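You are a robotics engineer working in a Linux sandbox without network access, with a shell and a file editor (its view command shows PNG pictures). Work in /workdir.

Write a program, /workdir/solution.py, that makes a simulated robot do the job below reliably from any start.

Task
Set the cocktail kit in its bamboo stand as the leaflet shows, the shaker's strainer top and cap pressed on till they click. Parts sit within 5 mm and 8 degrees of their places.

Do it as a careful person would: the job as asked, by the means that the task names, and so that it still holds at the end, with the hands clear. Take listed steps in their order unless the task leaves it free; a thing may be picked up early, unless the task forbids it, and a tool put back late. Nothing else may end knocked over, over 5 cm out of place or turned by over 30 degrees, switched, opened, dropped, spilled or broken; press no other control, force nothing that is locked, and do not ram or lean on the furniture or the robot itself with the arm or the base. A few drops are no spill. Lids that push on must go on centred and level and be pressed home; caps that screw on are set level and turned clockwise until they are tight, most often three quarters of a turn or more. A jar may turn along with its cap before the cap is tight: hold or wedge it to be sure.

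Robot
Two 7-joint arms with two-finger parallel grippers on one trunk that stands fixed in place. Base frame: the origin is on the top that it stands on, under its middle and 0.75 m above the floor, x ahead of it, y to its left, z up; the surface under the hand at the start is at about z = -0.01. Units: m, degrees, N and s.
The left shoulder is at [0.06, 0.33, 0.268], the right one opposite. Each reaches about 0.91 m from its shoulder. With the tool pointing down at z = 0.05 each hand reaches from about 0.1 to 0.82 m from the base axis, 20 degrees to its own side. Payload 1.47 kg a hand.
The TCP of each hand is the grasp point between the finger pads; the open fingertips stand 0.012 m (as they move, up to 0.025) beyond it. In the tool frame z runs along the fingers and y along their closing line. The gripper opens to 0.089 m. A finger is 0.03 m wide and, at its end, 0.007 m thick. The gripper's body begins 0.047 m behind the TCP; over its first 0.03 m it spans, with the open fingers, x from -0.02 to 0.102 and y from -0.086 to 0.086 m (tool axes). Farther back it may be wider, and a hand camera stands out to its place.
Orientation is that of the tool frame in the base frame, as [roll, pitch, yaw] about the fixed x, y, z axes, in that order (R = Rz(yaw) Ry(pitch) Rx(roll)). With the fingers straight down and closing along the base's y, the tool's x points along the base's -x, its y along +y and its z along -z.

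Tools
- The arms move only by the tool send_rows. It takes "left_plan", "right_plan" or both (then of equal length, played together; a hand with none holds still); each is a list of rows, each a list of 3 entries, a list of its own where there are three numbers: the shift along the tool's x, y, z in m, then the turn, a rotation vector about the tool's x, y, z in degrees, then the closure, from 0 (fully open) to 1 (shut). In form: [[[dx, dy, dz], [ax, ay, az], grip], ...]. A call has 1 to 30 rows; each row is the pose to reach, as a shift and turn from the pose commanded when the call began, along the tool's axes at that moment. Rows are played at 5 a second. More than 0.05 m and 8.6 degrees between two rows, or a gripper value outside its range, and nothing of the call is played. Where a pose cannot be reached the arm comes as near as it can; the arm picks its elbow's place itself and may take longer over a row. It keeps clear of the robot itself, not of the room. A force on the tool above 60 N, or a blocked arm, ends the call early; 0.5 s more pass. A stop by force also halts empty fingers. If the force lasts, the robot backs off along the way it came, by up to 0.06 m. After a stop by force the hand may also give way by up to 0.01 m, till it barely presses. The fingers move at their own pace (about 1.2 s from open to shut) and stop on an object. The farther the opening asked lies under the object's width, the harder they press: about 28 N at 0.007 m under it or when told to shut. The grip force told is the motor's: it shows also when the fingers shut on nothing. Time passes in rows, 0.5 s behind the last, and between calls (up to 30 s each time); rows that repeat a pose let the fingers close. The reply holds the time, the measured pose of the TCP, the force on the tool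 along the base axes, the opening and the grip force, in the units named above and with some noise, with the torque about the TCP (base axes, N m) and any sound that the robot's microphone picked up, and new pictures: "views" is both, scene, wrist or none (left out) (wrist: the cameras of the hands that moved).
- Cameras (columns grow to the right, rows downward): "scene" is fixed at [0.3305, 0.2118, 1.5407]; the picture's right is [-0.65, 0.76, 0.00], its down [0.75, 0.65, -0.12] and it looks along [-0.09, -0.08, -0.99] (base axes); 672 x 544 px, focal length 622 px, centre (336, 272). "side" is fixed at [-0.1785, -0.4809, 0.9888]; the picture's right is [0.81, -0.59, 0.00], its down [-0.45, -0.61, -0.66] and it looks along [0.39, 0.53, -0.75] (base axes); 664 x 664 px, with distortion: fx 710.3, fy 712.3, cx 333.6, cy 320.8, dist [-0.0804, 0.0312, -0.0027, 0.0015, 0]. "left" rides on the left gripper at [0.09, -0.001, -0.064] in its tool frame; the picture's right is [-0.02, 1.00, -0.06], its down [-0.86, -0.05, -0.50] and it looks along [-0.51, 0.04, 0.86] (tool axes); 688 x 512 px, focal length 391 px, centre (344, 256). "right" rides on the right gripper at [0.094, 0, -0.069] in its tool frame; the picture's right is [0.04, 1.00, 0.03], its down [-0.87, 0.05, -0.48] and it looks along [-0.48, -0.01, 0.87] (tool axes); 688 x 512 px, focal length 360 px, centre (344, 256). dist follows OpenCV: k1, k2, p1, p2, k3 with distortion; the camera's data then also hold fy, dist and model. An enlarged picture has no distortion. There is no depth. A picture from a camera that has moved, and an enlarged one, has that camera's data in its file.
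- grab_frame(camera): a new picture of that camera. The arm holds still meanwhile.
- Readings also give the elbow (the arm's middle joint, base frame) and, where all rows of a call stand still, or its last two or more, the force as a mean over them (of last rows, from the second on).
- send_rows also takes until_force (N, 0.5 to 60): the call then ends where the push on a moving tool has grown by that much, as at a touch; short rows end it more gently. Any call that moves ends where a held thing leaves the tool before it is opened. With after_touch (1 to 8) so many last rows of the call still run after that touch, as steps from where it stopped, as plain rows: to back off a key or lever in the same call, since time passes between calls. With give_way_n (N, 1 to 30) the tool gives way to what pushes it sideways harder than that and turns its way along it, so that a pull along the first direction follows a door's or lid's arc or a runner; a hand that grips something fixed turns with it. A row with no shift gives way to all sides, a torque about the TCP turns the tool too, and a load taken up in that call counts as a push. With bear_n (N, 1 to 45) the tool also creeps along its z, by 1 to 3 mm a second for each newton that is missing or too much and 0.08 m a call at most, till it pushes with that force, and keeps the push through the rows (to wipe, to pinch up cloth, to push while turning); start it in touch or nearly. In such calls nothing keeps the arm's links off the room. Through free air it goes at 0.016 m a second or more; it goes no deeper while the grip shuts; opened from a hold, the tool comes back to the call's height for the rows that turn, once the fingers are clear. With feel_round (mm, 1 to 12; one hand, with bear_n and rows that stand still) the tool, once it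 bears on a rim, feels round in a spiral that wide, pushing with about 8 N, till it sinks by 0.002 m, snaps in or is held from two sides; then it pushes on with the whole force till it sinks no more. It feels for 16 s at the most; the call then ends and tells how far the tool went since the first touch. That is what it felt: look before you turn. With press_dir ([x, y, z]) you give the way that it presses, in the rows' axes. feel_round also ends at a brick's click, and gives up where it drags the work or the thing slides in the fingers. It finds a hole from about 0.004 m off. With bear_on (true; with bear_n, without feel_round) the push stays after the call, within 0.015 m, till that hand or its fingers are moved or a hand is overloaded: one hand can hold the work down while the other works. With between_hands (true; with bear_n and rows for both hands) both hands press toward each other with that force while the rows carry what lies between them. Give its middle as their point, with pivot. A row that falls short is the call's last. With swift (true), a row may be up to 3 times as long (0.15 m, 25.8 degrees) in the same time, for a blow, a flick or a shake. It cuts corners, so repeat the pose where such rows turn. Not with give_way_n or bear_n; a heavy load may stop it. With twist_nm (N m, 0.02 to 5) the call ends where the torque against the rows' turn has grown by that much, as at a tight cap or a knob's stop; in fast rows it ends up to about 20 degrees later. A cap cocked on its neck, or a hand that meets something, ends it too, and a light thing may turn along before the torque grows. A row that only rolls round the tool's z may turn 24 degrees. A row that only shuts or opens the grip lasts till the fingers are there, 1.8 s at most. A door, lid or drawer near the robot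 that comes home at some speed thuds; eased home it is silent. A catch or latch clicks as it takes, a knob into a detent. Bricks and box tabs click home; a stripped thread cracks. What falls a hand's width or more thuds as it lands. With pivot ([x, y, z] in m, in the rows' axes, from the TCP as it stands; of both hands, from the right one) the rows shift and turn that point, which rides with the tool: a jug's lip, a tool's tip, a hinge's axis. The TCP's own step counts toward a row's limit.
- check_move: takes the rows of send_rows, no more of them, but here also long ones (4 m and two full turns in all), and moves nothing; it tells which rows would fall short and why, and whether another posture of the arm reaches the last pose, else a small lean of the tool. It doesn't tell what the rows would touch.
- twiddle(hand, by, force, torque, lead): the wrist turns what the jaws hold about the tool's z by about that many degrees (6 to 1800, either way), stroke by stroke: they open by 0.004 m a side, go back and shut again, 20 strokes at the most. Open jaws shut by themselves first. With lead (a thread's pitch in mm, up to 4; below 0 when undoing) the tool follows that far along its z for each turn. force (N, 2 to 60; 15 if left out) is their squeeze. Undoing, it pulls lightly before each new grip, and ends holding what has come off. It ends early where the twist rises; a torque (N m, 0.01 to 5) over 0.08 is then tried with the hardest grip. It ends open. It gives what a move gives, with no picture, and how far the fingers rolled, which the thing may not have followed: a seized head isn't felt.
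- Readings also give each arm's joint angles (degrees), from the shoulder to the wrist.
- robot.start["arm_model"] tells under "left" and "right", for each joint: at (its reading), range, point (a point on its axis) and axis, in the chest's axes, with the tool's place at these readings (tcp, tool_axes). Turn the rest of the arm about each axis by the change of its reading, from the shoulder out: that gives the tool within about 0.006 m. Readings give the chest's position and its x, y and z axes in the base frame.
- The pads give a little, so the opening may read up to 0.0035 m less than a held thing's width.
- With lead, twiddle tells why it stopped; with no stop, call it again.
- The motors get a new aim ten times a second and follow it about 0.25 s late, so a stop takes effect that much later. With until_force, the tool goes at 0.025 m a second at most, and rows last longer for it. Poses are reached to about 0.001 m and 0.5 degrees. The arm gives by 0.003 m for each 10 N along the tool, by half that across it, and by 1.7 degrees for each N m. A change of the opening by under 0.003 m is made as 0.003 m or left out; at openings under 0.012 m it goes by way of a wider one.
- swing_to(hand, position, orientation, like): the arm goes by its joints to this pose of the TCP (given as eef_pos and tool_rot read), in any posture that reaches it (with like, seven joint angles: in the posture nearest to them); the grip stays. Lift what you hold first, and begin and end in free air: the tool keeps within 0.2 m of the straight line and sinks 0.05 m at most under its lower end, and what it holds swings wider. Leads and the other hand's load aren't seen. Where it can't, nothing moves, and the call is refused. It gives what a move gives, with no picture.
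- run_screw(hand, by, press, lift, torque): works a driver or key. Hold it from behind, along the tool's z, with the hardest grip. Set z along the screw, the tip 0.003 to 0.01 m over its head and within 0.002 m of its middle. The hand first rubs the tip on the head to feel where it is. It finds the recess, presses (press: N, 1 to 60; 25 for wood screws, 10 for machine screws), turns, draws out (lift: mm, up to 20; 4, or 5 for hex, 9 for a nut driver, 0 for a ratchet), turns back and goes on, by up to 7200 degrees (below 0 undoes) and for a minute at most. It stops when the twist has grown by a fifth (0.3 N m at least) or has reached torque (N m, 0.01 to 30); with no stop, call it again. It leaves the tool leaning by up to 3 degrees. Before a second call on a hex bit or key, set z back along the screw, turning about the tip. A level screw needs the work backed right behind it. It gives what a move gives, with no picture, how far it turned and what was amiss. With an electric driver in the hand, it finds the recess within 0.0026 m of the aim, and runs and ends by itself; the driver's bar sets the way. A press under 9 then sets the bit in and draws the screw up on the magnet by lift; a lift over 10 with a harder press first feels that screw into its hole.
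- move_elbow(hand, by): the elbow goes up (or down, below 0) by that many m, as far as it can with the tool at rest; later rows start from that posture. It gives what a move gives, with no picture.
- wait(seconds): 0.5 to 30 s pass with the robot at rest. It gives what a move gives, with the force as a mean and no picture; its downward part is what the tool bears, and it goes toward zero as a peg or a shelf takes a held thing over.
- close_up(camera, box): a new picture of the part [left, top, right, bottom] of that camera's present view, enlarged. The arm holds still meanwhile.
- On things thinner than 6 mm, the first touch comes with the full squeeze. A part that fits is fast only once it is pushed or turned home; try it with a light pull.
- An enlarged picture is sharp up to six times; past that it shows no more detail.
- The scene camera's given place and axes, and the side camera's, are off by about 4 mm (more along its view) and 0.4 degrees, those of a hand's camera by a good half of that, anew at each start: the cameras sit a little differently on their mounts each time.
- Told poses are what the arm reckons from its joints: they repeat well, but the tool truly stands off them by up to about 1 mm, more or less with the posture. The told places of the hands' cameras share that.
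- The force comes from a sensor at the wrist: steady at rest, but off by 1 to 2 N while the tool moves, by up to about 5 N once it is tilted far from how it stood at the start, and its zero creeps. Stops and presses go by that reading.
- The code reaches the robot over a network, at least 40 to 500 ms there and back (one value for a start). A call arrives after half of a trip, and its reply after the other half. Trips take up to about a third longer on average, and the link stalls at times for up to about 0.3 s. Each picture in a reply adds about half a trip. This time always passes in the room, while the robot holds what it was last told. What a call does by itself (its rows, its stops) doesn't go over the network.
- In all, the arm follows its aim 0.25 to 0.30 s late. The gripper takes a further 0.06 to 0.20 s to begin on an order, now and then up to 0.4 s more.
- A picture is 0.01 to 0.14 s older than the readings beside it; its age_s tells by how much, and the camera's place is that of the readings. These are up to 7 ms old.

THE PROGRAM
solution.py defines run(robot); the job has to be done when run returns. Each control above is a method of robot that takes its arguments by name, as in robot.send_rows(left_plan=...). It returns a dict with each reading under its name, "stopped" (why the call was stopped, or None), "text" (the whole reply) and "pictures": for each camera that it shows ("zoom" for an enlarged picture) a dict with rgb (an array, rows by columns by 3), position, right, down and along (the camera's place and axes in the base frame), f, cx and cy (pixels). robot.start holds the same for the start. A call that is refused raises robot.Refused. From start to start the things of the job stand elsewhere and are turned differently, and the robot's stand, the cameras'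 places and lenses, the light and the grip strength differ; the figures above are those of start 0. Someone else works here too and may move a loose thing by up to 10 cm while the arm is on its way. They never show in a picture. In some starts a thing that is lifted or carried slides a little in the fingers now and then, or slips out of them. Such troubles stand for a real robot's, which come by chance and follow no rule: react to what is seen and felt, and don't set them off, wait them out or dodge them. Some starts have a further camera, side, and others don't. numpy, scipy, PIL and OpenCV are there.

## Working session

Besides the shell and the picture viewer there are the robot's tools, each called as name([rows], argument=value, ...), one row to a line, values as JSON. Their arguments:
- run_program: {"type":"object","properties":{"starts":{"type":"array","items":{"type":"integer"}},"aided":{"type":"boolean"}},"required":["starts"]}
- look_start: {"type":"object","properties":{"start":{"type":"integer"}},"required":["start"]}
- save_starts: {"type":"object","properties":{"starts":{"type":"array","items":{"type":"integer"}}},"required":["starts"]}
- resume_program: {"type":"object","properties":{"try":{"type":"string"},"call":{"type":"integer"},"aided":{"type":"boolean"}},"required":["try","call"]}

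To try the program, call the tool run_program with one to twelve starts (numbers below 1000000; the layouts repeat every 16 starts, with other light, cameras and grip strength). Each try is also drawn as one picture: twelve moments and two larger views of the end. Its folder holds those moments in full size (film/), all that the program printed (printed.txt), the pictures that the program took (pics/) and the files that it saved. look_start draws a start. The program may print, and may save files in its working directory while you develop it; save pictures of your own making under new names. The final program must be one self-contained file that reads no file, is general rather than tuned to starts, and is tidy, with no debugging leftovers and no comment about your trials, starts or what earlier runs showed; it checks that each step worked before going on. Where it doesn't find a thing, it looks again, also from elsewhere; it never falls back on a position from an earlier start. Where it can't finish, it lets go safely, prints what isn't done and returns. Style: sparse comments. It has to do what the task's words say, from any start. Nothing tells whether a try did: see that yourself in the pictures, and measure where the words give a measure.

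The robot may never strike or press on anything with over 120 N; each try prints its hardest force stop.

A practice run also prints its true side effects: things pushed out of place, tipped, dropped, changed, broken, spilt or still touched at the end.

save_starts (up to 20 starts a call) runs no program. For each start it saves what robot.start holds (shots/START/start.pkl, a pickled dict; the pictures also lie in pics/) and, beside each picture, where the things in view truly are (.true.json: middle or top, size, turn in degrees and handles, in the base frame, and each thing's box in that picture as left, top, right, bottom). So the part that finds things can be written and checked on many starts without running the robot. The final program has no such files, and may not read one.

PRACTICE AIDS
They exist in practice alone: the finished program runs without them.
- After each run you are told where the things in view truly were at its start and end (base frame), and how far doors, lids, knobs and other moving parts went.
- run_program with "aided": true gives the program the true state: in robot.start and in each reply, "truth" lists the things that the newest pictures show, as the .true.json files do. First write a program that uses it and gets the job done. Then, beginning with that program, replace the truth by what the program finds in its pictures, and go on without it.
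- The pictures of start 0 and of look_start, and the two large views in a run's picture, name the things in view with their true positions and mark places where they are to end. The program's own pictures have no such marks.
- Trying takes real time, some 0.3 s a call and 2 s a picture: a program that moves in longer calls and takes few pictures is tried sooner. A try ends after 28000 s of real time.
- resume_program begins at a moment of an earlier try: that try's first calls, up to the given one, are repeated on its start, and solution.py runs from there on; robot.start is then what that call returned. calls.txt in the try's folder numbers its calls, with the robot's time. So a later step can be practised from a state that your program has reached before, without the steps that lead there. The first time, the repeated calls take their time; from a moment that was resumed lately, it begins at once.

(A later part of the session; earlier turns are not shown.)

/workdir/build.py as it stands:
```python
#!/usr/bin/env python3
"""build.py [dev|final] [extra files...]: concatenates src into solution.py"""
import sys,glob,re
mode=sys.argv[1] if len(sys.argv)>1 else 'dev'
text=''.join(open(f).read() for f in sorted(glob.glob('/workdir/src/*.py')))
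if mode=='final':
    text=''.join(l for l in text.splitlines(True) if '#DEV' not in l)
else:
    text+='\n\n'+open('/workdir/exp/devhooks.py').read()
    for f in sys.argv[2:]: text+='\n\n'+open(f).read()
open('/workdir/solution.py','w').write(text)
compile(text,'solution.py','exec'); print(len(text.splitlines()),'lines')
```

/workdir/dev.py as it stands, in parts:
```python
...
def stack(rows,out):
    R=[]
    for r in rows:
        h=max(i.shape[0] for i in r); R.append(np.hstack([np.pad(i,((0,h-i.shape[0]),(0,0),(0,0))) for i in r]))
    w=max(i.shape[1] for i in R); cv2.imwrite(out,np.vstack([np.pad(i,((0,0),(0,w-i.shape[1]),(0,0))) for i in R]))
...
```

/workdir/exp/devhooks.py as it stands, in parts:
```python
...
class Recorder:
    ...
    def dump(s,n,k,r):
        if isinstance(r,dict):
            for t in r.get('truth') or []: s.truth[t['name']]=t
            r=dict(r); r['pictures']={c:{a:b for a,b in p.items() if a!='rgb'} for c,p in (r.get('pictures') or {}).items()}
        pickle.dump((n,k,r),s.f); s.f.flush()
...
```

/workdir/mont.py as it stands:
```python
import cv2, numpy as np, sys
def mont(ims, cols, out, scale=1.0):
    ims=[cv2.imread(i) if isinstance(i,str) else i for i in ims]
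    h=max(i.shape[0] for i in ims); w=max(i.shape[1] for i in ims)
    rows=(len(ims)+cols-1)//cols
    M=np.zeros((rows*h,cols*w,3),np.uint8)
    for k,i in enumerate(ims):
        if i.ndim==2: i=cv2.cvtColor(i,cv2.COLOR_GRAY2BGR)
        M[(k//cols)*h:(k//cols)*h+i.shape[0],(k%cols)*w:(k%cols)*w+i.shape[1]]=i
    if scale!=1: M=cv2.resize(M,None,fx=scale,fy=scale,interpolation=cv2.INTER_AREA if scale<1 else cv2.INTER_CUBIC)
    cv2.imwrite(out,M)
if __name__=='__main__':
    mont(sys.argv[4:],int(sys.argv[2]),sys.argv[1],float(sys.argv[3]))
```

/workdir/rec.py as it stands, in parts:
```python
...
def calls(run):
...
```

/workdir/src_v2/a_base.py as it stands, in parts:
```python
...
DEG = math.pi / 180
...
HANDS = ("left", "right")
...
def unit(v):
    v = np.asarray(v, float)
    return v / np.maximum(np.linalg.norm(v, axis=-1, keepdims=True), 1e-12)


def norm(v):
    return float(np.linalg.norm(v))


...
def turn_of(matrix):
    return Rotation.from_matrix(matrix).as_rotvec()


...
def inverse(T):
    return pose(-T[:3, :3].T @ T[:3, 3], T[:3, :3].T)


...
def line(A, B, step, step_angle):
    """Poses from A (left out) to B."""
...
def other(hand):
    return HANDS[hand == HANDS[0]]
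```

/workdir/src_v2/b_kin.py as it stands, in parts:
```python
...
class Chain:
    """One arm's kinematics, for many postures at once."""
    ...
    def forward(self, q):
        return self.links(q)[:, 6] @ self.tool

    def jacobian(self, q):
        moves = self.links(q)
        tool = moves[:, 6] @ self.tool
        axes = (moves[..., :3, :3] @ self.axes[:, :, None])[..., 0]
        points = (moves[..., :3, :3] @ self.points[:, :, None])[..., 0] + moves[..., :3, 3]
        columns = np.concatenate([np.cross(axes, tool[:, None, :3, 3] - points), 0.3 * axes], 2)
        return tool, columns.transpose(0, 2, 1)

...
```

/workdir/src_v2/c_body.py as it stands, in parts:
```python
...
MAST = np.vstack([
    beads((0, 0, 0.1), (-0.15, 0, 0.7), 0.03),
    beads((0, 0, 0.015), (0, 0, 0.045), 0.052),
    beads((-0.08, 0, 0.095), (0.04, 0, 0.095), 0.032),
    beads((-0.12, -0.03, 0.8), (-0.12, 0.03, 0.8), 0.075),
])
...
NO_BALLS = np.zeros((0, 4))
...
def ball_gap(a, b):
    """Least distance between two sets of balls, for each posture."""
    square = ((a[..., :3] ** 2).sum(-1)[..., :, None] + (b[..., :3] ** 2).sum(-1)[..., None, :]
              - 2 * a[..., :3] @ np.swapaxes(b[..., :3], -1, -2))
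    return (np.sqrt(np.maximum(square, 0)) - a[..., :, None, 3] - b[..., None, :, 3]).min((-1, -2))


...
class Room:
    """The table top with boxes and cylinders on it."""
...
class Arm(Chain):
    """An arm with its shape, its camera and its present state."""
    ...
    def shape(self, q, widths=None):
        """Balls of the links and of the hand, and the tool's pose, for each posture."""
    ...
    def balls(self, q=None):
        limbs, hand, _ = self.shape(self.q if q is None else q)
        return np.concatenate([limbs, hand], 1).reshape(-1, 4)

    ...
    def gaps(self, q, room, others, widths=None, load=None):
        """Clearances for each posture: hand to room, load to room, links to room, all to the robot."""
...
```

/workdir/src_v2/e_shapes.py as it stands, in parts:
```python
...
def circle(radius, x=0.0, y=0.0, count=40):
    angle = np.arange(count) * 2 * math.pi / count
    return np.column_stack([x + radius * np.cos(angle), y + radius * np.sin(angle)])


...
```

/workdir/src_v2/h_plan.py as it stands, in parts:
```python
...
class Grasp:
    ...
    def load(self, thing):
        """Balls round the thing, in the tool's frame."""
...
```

View /workdir/v/a.png

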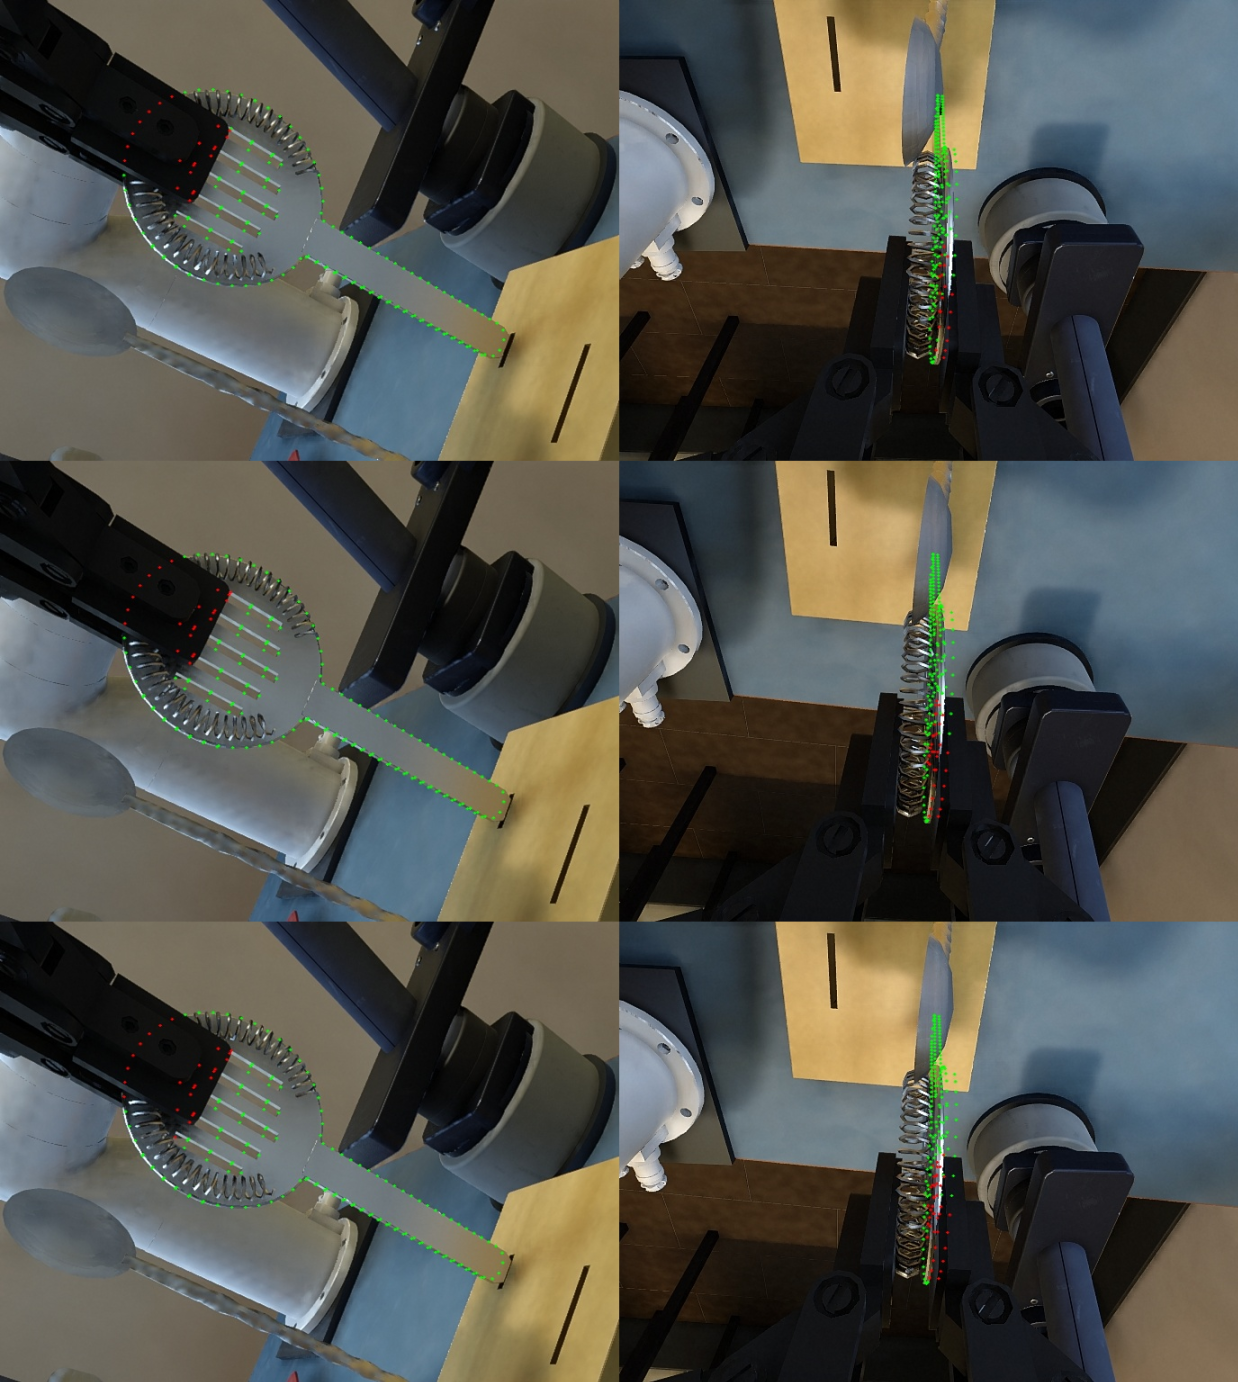

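```bash
cd /workdir && cat rec.py && cat > exp/t11.py <<'E'
from dev import *
from rec import calls
import os
for run in sorted(os.listdir('runs')):
    if not os.path.exists(f'runs/{run}/rec.pkl') or run[:3] not in sys.argv[1:]: continue
    C=calls(run); start=C[0][2]
    arms={h:Arm(start,h) for h in HANDS}
    for i,(n,k,r) in enumerate(C):
        if n=='swing_to':
            a=arms[k['hand']]; m=arms[other(a.hand)]; q=np.radians(k['like'])
            Q=np.linspace(a.q,q,30); way=a.forward(Q)[:,:3,3]
            limbs,hand,_=a.shape(Q); allb=np.concatenate([limbs[:,a.link_of>0],hand],1)
            gm=ball_gap(allb,m.balls()); gmast=ball_gap(allb,MAST); gs=a.gaps(Q,Room(-1,[]),NO_BALLS)[:,3]
            if isinstance(r,str):
                print(run,i,a.hand,'from',np.degrees(a.q).round().astype(int),'to',np.degrees(q).round().astype(int),'mate %d %d %d mast %d self %d'%(gm[0]*1e3,gm.min()*1e3,gm[-1]*1e3,gmast.min()*1e3,gs.min()*1e3),'z %.2f %.2f %.2f'%(way[0,2],way[:,2].min(),way[-1,2]))
        if isinstance(r,dict):
            for h,a in arms.items():
                if h+'_joint angles' in r: a.q=np.radians(r[h+'_joint angles']); a.width=r[h+'_width']
E
./py exp/t11.py 009 012
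```

```text
import pickle,glob,cv2,numpy as np
def calls(run):
    out=[]; f=open(f'/workdir/runs/{run}/rec.pkl','rb')
    while True:
        try: out.append(pickle.load(f))
        except Exception: break
    files=sorted(glob.glob(f'/workdir/runs/{run}/pics/*.png'),key=lambda p:int(p.split('/')[-1].split('_')[0]))
    later=iter([p for p in files if '/000_' not in p])
    for n,k,r in out:
        if isinstance(r,dict):
            for c,p in r['pictures'].items(): p['file']=f'/workdir/runs/{run}/pics/000_{c}.png' if n=='start' else next(later,None)
    return out
def fill(r):
    r=dict(r); r['pictures']={c:dict(p,rgb=cv2.imread(p['file'])[:,:,::-1].copy()) for c,p in r['pictures'].items()}
    return r
class End(BaseException): pass
class Replay:
    class Refused(Exception): pass
    def __init__(s,run,upto=10**9):
        s.c=calls(run); s.i=0; s.start=fill(s.c[0][2]); s.upto=min(upto,len(s.c)-1)
    def __getattr__(s,n):
        def f(**k):
            s.i+=1
            if s.i>s.upto: raise End('end')
            m,_,r=s.c[s.i]
            if m!=n and not {m,n}<={'close_up','grab_frame'}: raise End(f'diverged at {s.i}: {n} vs {m}')
            if isinstance(r,str): raise s.Refused(r)
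            return fill(r)
        return f
009_start5 209 left from [ 36 -52  35  51 -41 130 -39] to [ 73 -63  73  27 -86 147 -16] mate 101 101 118 mast 132 self 47 z 0.76 0.67 0.67
009_start5 312 left from [ 63 -30   1  85   0 115 -61] to [ 90 -88  29 101   5  86 -66] mate 30 30 67 mast 49 self 49 z 0.58 0.58 0.65
009_start5 313 left from [ 63 -30   1  85   0 115 -61] to [ 92 -57  -4 102  -2  97 -45] mate 30 30 62 mast 100 self 100 z 0.58 0.58 0.62
012_start100 219 right from [ -87   52   92  140  -15   74 -113] to [-48  -9  70 123  32  70 -16] mate 445 319 319 mast 235 self 122 z 0.13 0.13 0.21
012_start101 163 right from [-49 -35   0  80   0 115 -60] to [ 29 -48 -34 118  77  46  -9] mate 297 297 340 mast 160 self 117 z 0.63 0.63 0.73
012_start101 165 right from [-39 -37  -8  95  50  94 -46] to [ 34 -49 -38 125 102  36  -2] mate 300 300 346 mast 166 self 149 z 0.69 0.68 0.68
012_start101 167 right from [-13 -41 -18 105  66  74 -31] to [ 34 -49 -38 125 102  36  -2] mate 307 307 346 mast 176 self 173 z 0.75 0.68 0.68
012_start101 230 right from [ -47   49   70  121   -4   89 -129] to [ 38  17  36  82   1 109  -7] mate 419 106 106 mast 191 self 126 z 0.13 0.13 0.32
012_start101 286 left from [  96   31  -30   97   18   56 -118] to [ 42   9 -31  96  76  77  30] mate 50 50 429 mast 131 self 131 z 0.12 0.12 0.44
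012_start102 159 left from [118 -42 -66 138 139 -69  32] to [103 -28 -52 130  71  -5  -6] mate 357 357 386 mast 259 self 89 z 0.18 0.18 0.40
012_start102 161 left from [107 -32 -56 135 108 -37  17] to [103 -26 -49 133  75 -12   6] mate 355 355 360 mast 258 self 144 z 0.26 0.26 0.37
012_start102 162 left from [107 -32 -56 135 108 -37  17] to [ 85 -17 -37 128  26  29 -17] mate 355 346 346 mast 240 self 144 z 0.26 0.26 0.35
012_start102 164 left from [102 -28 -50 134  90 -21  11] to [ 96 -23 -41 130  59   4  -3] mate 359 357 357 mast 254 self 160 z 0.34 0.34 0.42
012_start102 165 left from [102 -28 -50 134  90 -21  11] to [ 86  -9 -43 133  11  46 -18] mate 359 321 322 mast 242 self 160 z 0.34 0.19 0.19
012_start102 166 left from [102 -28 -50 134  90 -21  11] to [ 96 -24 -44 124  59  -5  -9] mate 359 359 402 mast 253 self 160 z 0.34 0.34 0.48
012_start102 167 left from [102 -28 -50 134  90 -21  11] to [ 92 -12 -41 127  12  31 -35] mate 359 306 306 mast 249 self 160 z 0.34 0.30 0.30
012_start102 168 left from [102 -28 -50 134  90 -21  11] to [ 99 -22 -46 132  69  -2   4] mate 359 355 355 mast 256 self 160 z 0.34 0.34 0.38
012_start102 169 left from [102 -28 -50 134  90 -21  11] to [ 26 -31 -25 107  45  47 -24] mate 359 359 361 mast 192 self 160 z 0.34 0.34 0.67
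012_start102 170 left from [102 -28 -50 134  90 -21  11] to [ 65 -30 -38 121  68  11  -6] mate 359 359 389 mast 219 self 160 z 0.34 0.34 0.55
012_start102 171 left from [102 -28 -50 134  90 -21  11] to [ 26 -31 -25 107  45  47 -24] mate 359 359 361 mast 192 self 160 z 0.34 0.34 0.67
012_start102 172 left from [102 -28 -50 134  90 -21  11] to [ 55 -30 -34 117  62  21 -11] mate 359 359 379 mast 209 self 160 z 0.34 0.34 0.60
012_start102 173 left from [102 -28 -50 134  90 -21  11] to [ 26 -31 -25 107  45  47 -24] mate 359 359 361 mast 192 self 160 z 0.34 0.34 0.67
012_start102 174 left from [102 -28 -50 134  90 -21  11] to [ 54 -30 -34 117  62  21 -11] mate 359 359 378 mast 209 self 160 z 0.34 0.34 0.60
012_start102 175 left from [102 -28 -50 134  90 -21  11] to [ 26 -31 -25 107  45  47 -24] mate 359 359 361 mast 192 self 160 z 0.34 0.34 0.67
012_start102 176 left from [102 -28 -50 134  90 -21  11] to [ 54 -30 -34 117  61  22 -11] mate 359 359 378 mast 208 self 160 z 0.34 0.34 0.60
012_start102 177 left from [102 -28 -50 134  90 -21  11] to [ 51 -34 -25 104  45  47 -24] mate 359 359 375 mast 206 self 160 z 0.34 0.34 0.71
012_start102 178 left from [102 -28 -50 134  90 -21  11] to [ 86 -30 -42 125  76   0   0] mate 359 359 412 mast 242 self 160 z 0.34 0.34 0.49
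012_start102 179 left from [102 -28 -50 134  90 -21  11] to [ 51 -34 -25 104  45  47 -24] mate 359 359 375 mast 206 self 160 z 0.34 0.34 0.71
012_start102 180 left from [102 -28 -50 134  90 -21  11] to [ 67 -32 -33 114  59  25 -13] mate 359 359 391 mast 221 self 160 z 0.34 0.34 0.64
012_start102 181 left from [102 -28 -50 134  90 -21  11] to [ 51 -34 -25 104  45  47 -24] mate 359 359 375 mast 206 self 160 z 0.34 0.34 0.71
012_start102 182 left from [102 -28 -50 134  90 -21  11] to [ 68 -32 -33 114  60  23 -12] mate 359 359 392 mast 222 self 160 z 0.34 0.34 0.64
012_start102 183 left from [102 -28 -50 134  90 -21  11] to [ 51 -34 -25 104  45  47 -24] mate 359 359 375 mast 206 self 160 z 0.34 0.34 0.71
012_start102 184 left from [102 -28 -50 134  90 -21  11] to [ 86 -30 -42 124  75   0   0] mate 359 359 411 mast 241 self 160 z 0.34 0.34 0.50
012_start102 185 left from [102 -28 -50 134  90 -21  11] to [ 83 -29 -25 109  45  47 -24] mate 359 319 319 mast 239 self 160 z 0.34 0.34 0.62
012_start102 218 right from [ -63   50   91  134  -30   99 -142] to [ 18 -11  39 122 -59 105  17] mate 383 70 70 mast 191 self 73 z 0.12 0.11 0.40
012_start102 220 right from [ -73   28  108  144  -53  116 -149] to [ -91   -7  136  157  -82  134 -162] mate 298 228 228 mast 214 self 47 z 0.20 0.20 0.37
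012_start102 221 right from [ -73   28  108  144  -53  116 -149] to [ -22    3   81  132  -50   87 -101] mate 298 147 147 mast 209 self 51 z 0.20 0.18 0.20
012_start102 222 right from [ -73   28  108  144  -53  116 -149] to [  1   2  45 134 -46 106 -57] mate 298 194 194 mast 194 self 50 z 0.20 0.19 0.23
```

```bash
cd /workdir && cat > exp/t12.py <<'E'
from dev import *
from rec import calls
import os
ok=[];bad=[];rows=[]
for run in sorted(os.listdir('runs')):
    if not os.path.exists(f'runs/{run}/rec.pkl'): continue
    C=calls(run); start=C[0][2]
    q={h:np.array(start[h+'_joint angles']) for h in HANDS}
    for i,(n,k,r) in enumerate(C):
        if n=='swing_to' and k.get('like') is not None:
            h=k['hand']
            if isinstance(r,str): bad.append((h,q[h],np.array(k['like'])))
            else: ok.append((h,q[h],np.array(r[h+'_joint angles'])))
        if isinstance(r,dict):
            for h in HANDS:
                if h+'_joint angles' in r: q[h]=np.array(r[h+'_joint angles'])
print(len(ok),len(bad))
ims=[]
for h in HANDS:
    im=np.full((600,800,3),255,np.uint8)
    f=lambda q:(int(400+q[6]*2),int(400-q[5]*2))
    for L,c in ((ok,(0,160,0)),(bad,(0,0,255))):
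        for hh,a,b in L:
            if hh==h: cv2.line(im,f(a),f(b),c,1,cv2.LINE_AA); cv2.circle(im,f(b),2,c,-1)
    cv2.line(im,(400,0),(400,600),(0,0,0)); cv2.line(im,(0,400),(800,400),(0,0,0))
    ims.append(im)
stack([ims],'v/a.png')
pickle.dump((ok,bad),open('v/swings.pkl','wb'))
E
./py exp/t12.py
```

```text
1257 41
```

View /workdir/v/a.png

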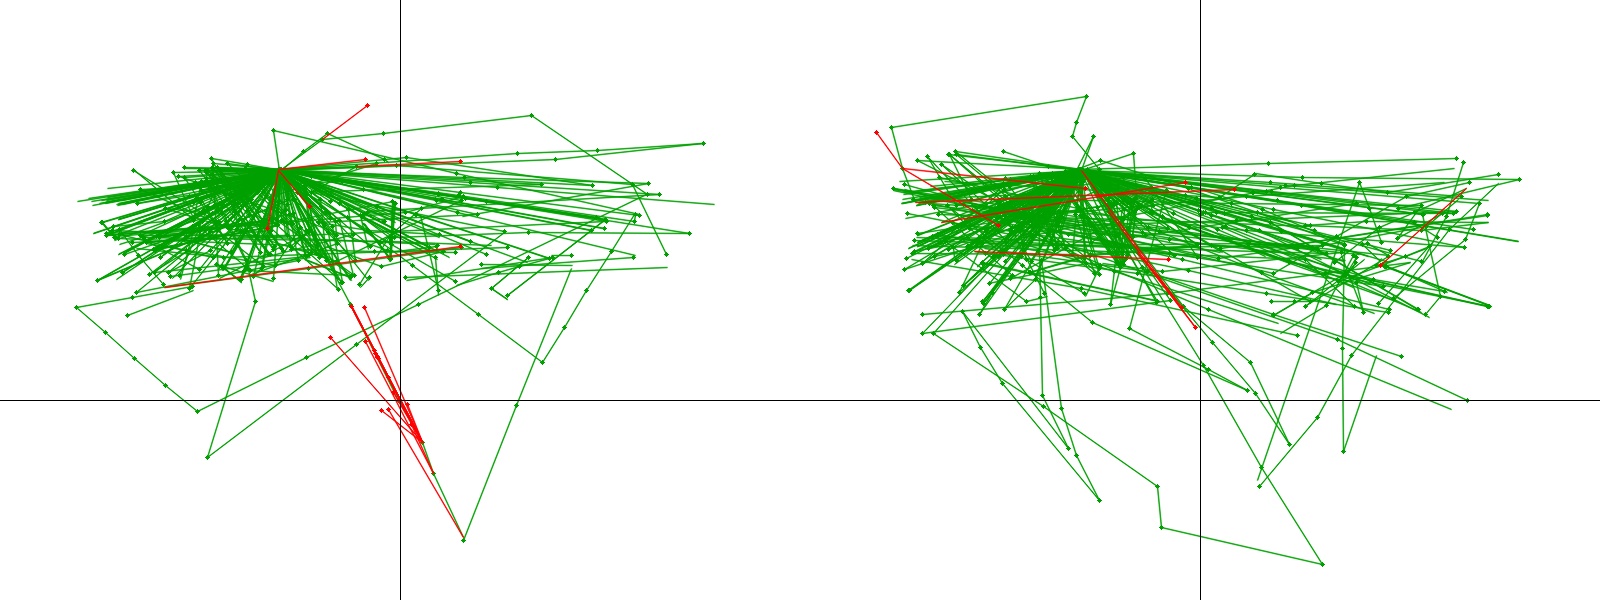

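```bash
cd /workdir && cat > exp/t11.py <<'E'
from dev import *
from rec import calls
import os
np.set_printoptions(precision=2)
R=[]
for run in sorted(os.listdir('runs')):
    if not os.path.exists(f'runs/{run}/rec.pkl') or run[:3] not in sys.argv[1:]: continue
    C=calls(run); start=C[0][2]
    arms={h:Arm(start,h) for h in HANDS}; last=None
    for i,(n,k,r) in enumerate(C):
        if n=='swing_to':
            a=arms[k['hand']]; m=arms[other(a.hand)]; q=np.radians(k['like'])
            Q=np.linspace(a.q,q,30); T=a.forward(Q); way=T[:,:3,3]
            d=unit(way[-1]-way[0]); off=way-way[0]; 
            bul=np.linalg.norm(way-np.linspace(way[0],way[-1],30),axis=1).max()
            limbs,hand,_=a.shape(Q)
            lowh=(hand[...,2]-hand[...,3]).min(1); lowl=(limbs[:,a.link_of>3,2]-limbs[:,a.link_of>3,3]).min(1)
            feat=dict(bul=bul,dip=min(way[0,2],way[-1,2])-way[:,2].min(),up=T[:,2,2].max(),diph=min(lowh[0],lowh[-1])-lowh.min(),dipl=min(lowl[0],lowl[-1])-lowl.min(),ag=np.linalg.svd(a.jacobian(q)[1],compute_uv=False)[0,-1])
            R.append((isinstance(r,str),feat))
            if isinstance(r,str) and (i<166 or i>185 or '102' not in run):
                print(run[4:],i,a.hand,'w%d'%(a.width*1e3),way[0],way[-1],'z',T[0,:3,2],T[-1,:3,2],' '.join('%s %.2f'%x for x in feat.items()))
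        if isinstance(r,dict):
            for h,a in arms.items():
                if h+'_joint angles' in r: a.q=np.radians(r[h+'_joint angles']); a.width=r[h+'_width']
for k in R[0][1]: print(k,np.percentile([f[k] for b,f in R if not b],[0,5,50,95,99,100]))
E
./py exp/t11.py 007 008 009 010 011 012; grep -n "\[1[5-9][0-9] " runs/012_start102/notes.txt | grep -v refused | cut -c1-150; sed -n 157,192p runs/012_start102/calls.txt | cut -c1-200
```

```text
start6 61 left w74 [0.17 0.1  0.58] [-0.26  0.33  0.66] z [ 0.07 -0.16 -0.99] [ 0.53 -0.8  -0.28] bul 0.08 dip 0.00 up -0.28 diph 0.00 dipl 0.00 ag 0.05
start6 63 left w74 [0.05 0.2  0.71] [-0.17  0.38  0.73] z [ 0.31 -0.55 -0.77] [ 0.45 -0.86 -0.24] bul 0.02 dip 0.00 up -0.24 diph 0.00 dipl 0.00 ag 0.05
start6 224 right w5 [ 0.29 -0.29  0.12] [ 0.44 -0.07  0.33] z [-0.8  -0.33 -0.5 ] [-0.05  0.36 -0.93] bul 0.11 dip 0.02 up -0.50 diph 0.02 dipl 0.01 ag 0.11
start5 209 left w61 [-0.03  0.34  0.76] [-0.05  0.64  0.67] z [ 0.92 -0.05 -0.39] [ 0.72 -0.69  0.02] bul 0.07 dip 0.00 up 0.02 diph 0.00 dipl 0.00 ag 0.01
start5 312 left w33 [0.17 0.1  0.58] [-0.18  0.37  0.65] z [ 0.08 -0.16 -0.98] [-0.03 -0.98 -0.18] bul 0.07 dip 0.00 up -0.18 diph 0.00 dipl 0.00 ag 0.12
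start5 313 left w33 [0.17 0.1  0.58] [0.09 0.15 0.62] z [ 0.08 -0.16 -0.98] [-0.01 -0.62 -0.79] bul 0.01 dip 0.00 up -0.79 diph 0.00 dipl 0.00 ag 0.12
start100 219 right w5 [ 0.32 -0.22  0.13] [ 0.41 -0.08  0.21] z [-0.55  0.44 -0.71] [-0.25  0.3  -0.92] bul 0.04 dip 0.00 up -0.70 diph 0.00 dipl 0.00 ag 0.05
start101 163 right w3 [ 0.2  -0.5   0.63] [ 0.44 -0.37  0.73] z [ 0.22 -0.26 -0.94] [0.65 0.69 0.31] bul 0.06 dip 0.00 up 0.31 diph 0.00 dipl 0.00 ag 0.11
start101 165 right w3 [ 0.35 -0.4   0.69] [ 0.48 -0.4   0.68] z [ 0.77  0.37 -0.52] [0.73 0.51 0.46] bul 0.09 dip 0.00 up 0.47 diph 0.00 dipl 0.00 ag 0.09
start101 167 right w3 [ 0.37 -0.38  0.75] [ 0.48 -0.4   0.68] z [ 0.78  0.62 -0.05] [0.73 0.51 0.46] bul 0.05 dip 0.00 up 0.47 diph 0.00 dipl 0.00 ag 0.09
start101 230 right w5 [ 0.31 -0.15  0.13] [0.2  0.09 0.32] z [-0.85  0.19 -0.5 ] [-0.29 -0.35 -0.89] bul 0.08 dip 0.00 up -0.50 diph 0.00 dipl 0.00 ag 0.09
start101 286 left w15 [ 0.25 -0.22  0.12] [ 0.56 -0.    0.44] z [ 0. -0. -1.] [-0.02 -0.93 -0.36] bul 0.05 dip 0.00 up -0.36 diph 0.00 dipl 0.00 ag 0.10
start102 159 left w39 [0.3  0.22 0.18] [ 0.49 -0.02  0.4 ] z [ 0.  0. -1.] [ 0.49 -0.8  -0.35] bul 0.09 dip 0.00 up -0.35 diph 0.00 dipl 0.00 ag 0.03
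start102 161 left w39 [0.47 0.12 0.26] [ 0.49 -0.01  0.37] z [ 0.6  -0.36 -0.71] [ 0.56 -0.71 -0.42] bul 0.02 dip 0.00 up -0.42 diph 0.00 dipl 0.00 ag 0.02
start102 162 left w39 [0.47 0.12 0.26] [ 0.4  -0.08  0.35] z [ 0.6  -0.36 -0.71] [ 0.14 -0.69 -0.71] bul 0.11 dip 0.00 up -0.38 diph 0.00 dipl 0.00 ag 0.08
start102 164 left w39 [0.5  0.04 0.34] [ 0.44 -0.08  0.42] z [ 0.65 -0.58 -0.49] [ 0.36 -0.85 -0.38] bul 0.02 dip 0.00 up -0.37 diph 0.00 dipl 0.00 ag 0.04
start102 165 left w39 [0.5  0.04 0.34] [ 0.36 -0.    0.19] z [ 0.65 -0.58 -0.49] [-0.07 -0.26 -0.96] bul 0.11 dip 0.00 up -0.44 diph 0.00 dipl 0.00 ag 0.09
start102 218 right w18 [ 0.27 -0.25  0.12] [ 0.4  -0.19  0.4 ] z [-0.66 -0.27 -0.71] [ 0.47 -0.85 -0.26] bul 0.12 dip 0.01 up -0.26 diph 0.02 dipl 0.02 ag 0.11
start102 220 right w18 [ 0.31 -0.38  0.2 ] [ 0.35 -0.35  0.37] z [-0.17 -0.9  -0.4 ] [ 0.26 -0.68  0.69] bul 0.04 dip 0.00 up 0.69 diph 0.00 dipl 0.00 ag 0.09
start102 221 right w18 [ 0.31 -0.38  0.2 ] [ 0.38 -0.15  0.2 ] z [-0.17 -0.9  -0.4 ] [ 0.44 -0.71 -0.55] bul 0.03 dip 0.02 up -0.40 diph 0.02 dipl 0.01 ag 0.02
start102 222 right w18 [ 0.31 -0.38  0.2 ] [ 0.35 -0.29  0.23] z [-0.17 -0.9  -0.4 ] [ 0.03 -0.96 -0.29] bul 0.03 dip 0.01 up -0.25 diph 0.01 dipl 0.03 ag 0.10
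bul [0.   0.   0.04 0.11 0.12 0.13]
dip [0.   0.   0.   0.   0.02 0.03]
up [-1.   -0.98 -0.88 -0.22  0.39  0.97]
diph [0.   0.   0.   0.   0.02 0.04]
dipl [0.   0.   0.   0.   0.01 0.03]
ag [0.01 0.08 0.11 0.15 0.15 0.18]
91:[153 235]   before grasp left 0.8693 1 [ 1.31 -1.71  0.45]
92:[155 237]   before grasp left 0.8571 1 [-0.09  0.05 -0.22]
93:[157 241]   width 0.0396 0.04016
119:[195 269]   anchor left 0.8988 0.5469 [ 0.21 -0.63  0.44  0.11  0.17  0.28]
120:[196 269]   anchor right 0.8789 0.4805 [ 0.06  0.41  0.37  0.45  0.43 -0.35]
121:[196 269]   in hand [0.64 0.77] [-1.21 -1.2  -0.04] 0.5634
122:[196 269]   at [ 0.2   0.72 79.8 ] 0.4654
123:[198 272]   anchor left 0.8144 0.2969 [ 0.25 -0.89  0.67 -0.67  0.45  0.22]
124:[199 272]   anchor right 0.7669 0.3906 [ 0.13  0.42  0.36  0.46  0.47 -0.24]
125:[199 272]   in hand [0.64 0.84] [ 0.18 -0.04 -0.02] 0.3356
126:[199 272]   at [ 0.71 -0.13  3.7 ] 0.5258
157 241.4 s send_rows
158 243.6 s send_rows
159 246.0 s swing_to
160 247.6 s swing_to
161 251.8 s swing_to
162 254.2 s swing_to
163 256.6 s swing_to
164 259.1 s swing_to
165 261.6 s swing_to
166 263.5 s swing_to
167 265.4 s swing_to
168 267.9 s swing_to
169 268.9 s wait
170 269.0 s close_up
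171 269.1 s close_up
172 271.9 s send_rows
173 271.9 s close_up
174 272.1 s close_up
175 275.5 s send_rows
176 277.3 s send_rows
177 277.3 s close_up
178 277.5 s close_up
179 279.4 s send_rows
180 280.8 s send_rows
181 282.6 s send_rows
182 282.6 s close_up
183 282.8 s close_up
184 285.8 s send_rows
185 287.8 s swing_to
186 287.9 s close_up
187 289.2 s send_rows
188 289.2 s grab_frame
189 292.1 s send_rows
190 293.5 s send_rows
191 295.7 s send_rows
192 297.7 s swing_to
```

```bash
cd /workdir && cat exp/e5.py; cat > exp/e6.py <<'E'
def run(robot):
    import pickle
    s0=pickle.load(open('/workdir/runs/012_start102/rec.pkl','rb'))[2] if os.path.exists('/workdir/runs/012_start102/rec.pkl') else None
    if s0 is None: s0=S0
    ch=Chain(s0,'left'); q0=np.radians(robot.start['left_joint angles']); print(np.degrees(q0))
    def sw(q):
        T=ch.forward(q)[0]
        try:
            r=robot.swing_to(hand='left',position=T[:3,3].tolist(),orientation=Rotation.from_matrix(T[:3,:3]).as_euler('xyz',degrees=True).tolist(),like=np.degrees(q).tolist()); return np.array(r['left_joint angles'])
        except robot.Refused as e: return None
    for j in range(7):
        for s in (-20,20):
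            q=q0.copy(); q[j]+=s*DEG; r=sw(q); T=ch.forward(q)[0]
            print(j+1,s,'REFUSED' if r is None else np.abs(r-np.degrees(q)).max().round(),T[:3,3],T[:3,2])
            if r is not None and sw(q0) is None: print('  back refused')
    T0=ch.forward(q0)[0]
    P=[inverse(T0)@T for T in ch.forward(np.linspace(q0,np.radians([96,-23,-41,130,59,4,-3]),8)[1:])]
    print(robot.check_move(left_plan=[[p[:3,3].tolist(),(turn_of(p[:3,:3])/DEG).tolist(),0.68] for p in P])['text'])
E
python3 - <<'E'
import pickle
s=pickle.load(open('/workdir/runs/012_start102/rec.pkl','rb'))[2]
d={k:s[k] for k in ('arm_model','chest position','chest axes','left_tool_rot','left_eef_pos')}
import json
open('/workdir/exp/e6.py','a').write('\nS0='+json.dumps(d,default=lambda a:a.tolist())+'\n')
E
python3 build.py dev exp/e6.py
```

```text
_run=run
def run(robot):
    try: _run(Recorder(robot))
    except Exception: note(traceback.format_exc()); raise
2259 lines
```

resume_program(try="012_start102", call=160)

```text
start 102: the program crashed; ended at 246 s after 0 calls; force stops 0; side effects: kit jigger is still touched; picture: runs/013_start102/film.png
truly, at the start (base frame, m): bamboo stand middle [0.227, -0.027, 0.014], turned 60.0 degrees; shaker tin middle [0.404, 0.106, 0.042], turned 42.0 degrees; copper jigger middle [0.298, 0.222, 0.034], turned 172.0 degrees; muddler middle [0.252, -0.256, 0.014], turned -68.0 degrees; bar spoon middle [0.282, -0.298, 0.007], turned -68.0 degrees; cocktail strainer middle [0.306, -0.356, 0.011], turned -73.0 degrees; flat bottle opener middle [0.35, -0.434, 0.006], turned -73.0 degrees; strainer top middle [0.112, 0.204, 0.016], turned 75.0 degrees; shaker cap middle [0.367, 0.325, 0.003], turned -95.0 degrees; leaflet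 middle [0.596, 0.251, 0.131], turned -94.0 degrees; tool rest middle [0.3, -0.344, 0.002], turned -68.0 degrees
truly, at the end (base frame, m): bamboo stand middle [0.227, -0.027, 0.014], turned 60.0 degrees; shaker tin middle [0.181, -0.107, 0.059], turned -101.0 degrees; copper jigger middle [0.528, 0.016, 0.316], turned 88.0 degrees; muddler middle [0.252, -0.256, 0.014], turned -68.0 degrees; bar spoon middle [0.282, -0.298, 0.007], turned -68.0 degrees; cocktail strainer middle [0.306, -0.356, 0.011], turned -73.0 degrees; flat bottle opener middle [0.35, -0.434, 0.006], turned -73.0 degrees; strainer top middle [0.181, -0.107, 0.126], turned 157.0 degrees; shaker cap middle [0.181, -0.107, 0.149], turned -81.0 degrees; leaflet middle [0.596, 0.251, 0.131], turned -94.0 degrees
en runpy>", line 98, in _run_module_code
  File "<frozen runpy>", line 88, in _run_code
  File "solution.py", line 2259, in <module>
    S0={"arm_model": {"left": {"at": [56.2, -19.12, -18.28, 123.66, -6.17, 74.6, -139.44], "range": [[-175.0, 175.0], [-116.0, 118.0], [-175.0, 175.0], [-3.0, 181.0], [-175.0, 175.0], [-95.0, 178.0], [-175.0, 175.0]], "point": [[0.06, 0.33, 0.0], [0.06, 0.33, 0.0], [0.0066, 0.4098, 0.2769], [0.0465, 0.3798, 0.2932], [0.3185, 0.1583, 0.2768], [0.3185, 0.1583, 0.2768], [0.3764, 0.109, 0.1799]], "axis": [[0.0, 0.0, -1.0], [0.831, 0.5563, 0.0], [0.1822, -0.2722, -0.9448], [0.6242, 0.7744, -0.1027], [-0.7333, 0.6262, 0.2647], [0.6496, 0.7603, 0.0008], [-0.0012, -0.0001, 1.0]], "slides": [false, false, false, false, false, false, false], "tcp": [0.3766, 0.109, 0.0301], "tool_axes": [[-1.0, -0.0009, -0.0012], [-0.0009, 1.0, 0.0001], [0.0012, 0.0001, -1.0]]}, "right": {"at": [62.78, -39.38, -34.89, 123.85, -21.28, 89.98, -145.64], "range": [[-175.0, 175.0], [-116.0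, 118.0], [-175.0, 175.0], [-3.0, 181.0], [-175.0, 175.0], [-95.0, 178.0], [-175.0, 175.0]], "point": [[0.06, -0.33, 0.0], [0.06, -0.33, 0.0], [-0.025, -0.4953, 0.2265], [0.0169, -0.4794, 0.2538], [0.3152, -0.3091, 0.3266], [0.3152, -0.3091, 0.3266], [0.3781, -0.266, 0.2297]], "axis": [[0.0, 0.0, 1.0], [-0.8893, 0.4573, 0.0], [-0.2901, -0.5642, 0.773], [-0.5272, 0.7683, 0.3629], [0.8249, 0.5653, 0.0016], [-0.5653, 0.8249, -0.0001], [0.0016, 0.001, -1.0]], "slides": [false, false, false, false, false, false, false], "tcp": [0.3783, -0.2659, 0.0799], "tool_axes": [[-1.0, -0.001, -0.0016], [-0.001, 1.0, 0.001], [0.0016, 0.001, -1.0]]}}, "chest position": [0.0001, -0.0, 0.268], "chest axes": [[1.0, 0.0002, 0.0], [-0.0002, 1.0, 0.0], [0.0, 0.0, 1.0]], "left_tool_rot": [-180.0, 0.1, -179.9], "left_eef_pos": [0.3766, 0.1089, 0.2981]}
                                                                                                                                                                                                                                                                                                                                                                                                                                                                                                                                                                                                              ^^^^^
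NameError: name 'false' is not defined. Did you mean: 'False'?
```

```bash
cd /workdir && sed -i 's/false/False/g' exp/e6.py && python3 build.py dev exp/e6.py
```

```text
2259 lines
```

resume_program(try="012_start102", call=160)

```text
start 102: the program ran to its end; ended at 283 s after 29 calls; force stops 0; side effects: kit jigger is still touched; picture: runs/014_start102/film.png
truly, at the start (base frame, m): bamboo stand middle [0.227, -0.027, 0.014], turned 60.0 degrees; shaker tin middle [0.404, 0.106, 0.042], turned 42.0 degrees; copper jigger middle [0.298, 0.222, 0.034], turned 172.0 degrees; muddler middle [0.252, -0.256, 0.014], turned -68.0 degrees; bar spoon middle [0.282, -0.298, 0.007], turned -68.0 degrees; cocktail strainer middle [0.306, -0.356, 0.011], turned -73.0 degrees; flat bottle opener middle [0.35, -0.434, 0.006], turned -73.0 degrees; strainer top middle [0.112, 0.204, 0.016], turned 75.0 degrees; shaker cap middle [0.367, 0.325, 0.003], turned -95.0 degrees; leaflet middle [0.596, 0.251, 0.131], turned -94.0 degrees; tool rest middle [0.3, -0.344, 0.002], turned -68.0 degrees
truly, at the end (base frame, m): bamboo stand middle [0.227, -0.027, 0.014], turned 60.0 degrees; shaker tin middle [0.181, -0.107, 0.059], turned -101.0 degrees; copper jigger middle [0.526, 0.013, 0.317], turned 85.0 degrees; muddler middle [0.252, -0.256, 0.014], turned -68.0 degrees; bar spoon middle [0.282, -0.298, 0.007], turned -68.0 degrees; cocktail strainer middle [0.306, -0.356, 0.011], turned -73.0 degrees; flat bottle opener middle [0.35, -0.434, 0.006], turned -73.0 degrees; strainer top middle [0.181, -0.107, 0.126], turned 157.0 degrees; shaker cap middle [0.181, -0.107, 0.149], turned -81.0 degrees; leaflet middle [0.62, 0.25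, 0.131], turned -90.0 degrees
[102.3 -27.7 -50.1 132.7  91.6 -21.5   8.9]
1 -20 4.0 [0.57 0.21 0.34] [ 0.81 -0.33 -0.49]
1 20 5.0 [ 0.37 -0.09  0.34] [ 0.41 -0.77 -0.49]
2 -20 3.0 [0.51 0.08 0.4 ] [ 0.61 -0.72 -0.32]
2 20 1.0 [0.49 0.03 0.27] [ 0.69 -0.39 -0.61]
3 -20 3.0 [0.57 0.19 0.26] [ 0.7  -0.35 -0.62]
3 20 4.0 [ 0.37 -0.07  0.41] [ 0.5  -0.78 -0.38]
4 -20 4.0 [0.57 0.06 0.52] [ 0.78 -0.59 -0.2 ]
4 20 4.0 [0.4  0.08 0.18] [ 0.46 -0.48 -0.74]
5 -20 1.0 [0.52 0.03 0.39] [ 0.69 -0.61 -0.38]
5 20 2.0 [0.46 0.05 0.3 ] [ 0.56 -0.58 -0.59]
6 -20 5.0 [0.52 0.13 0.34] [ 0.8  -0.27 -0.54]
6 20 1.0 [ 0.45 -0.03  0.35] [ 0.41 -0.82 -0.39]
7 -20 3.0 [0.5  0.04 0.34] [ 0.64 -0.58 -0.49]
7 20 4.0 [0.5  0.04 0.34] [ 0.64 -0.58 -0.49]
every row is in reach
```

```bash
cd /workdir; cd runs/012_start101; python3 ../../mont.py ../../v/a.png 1 0.9 k241*.jpg k244*.jpg
```

```text
(no output)
```

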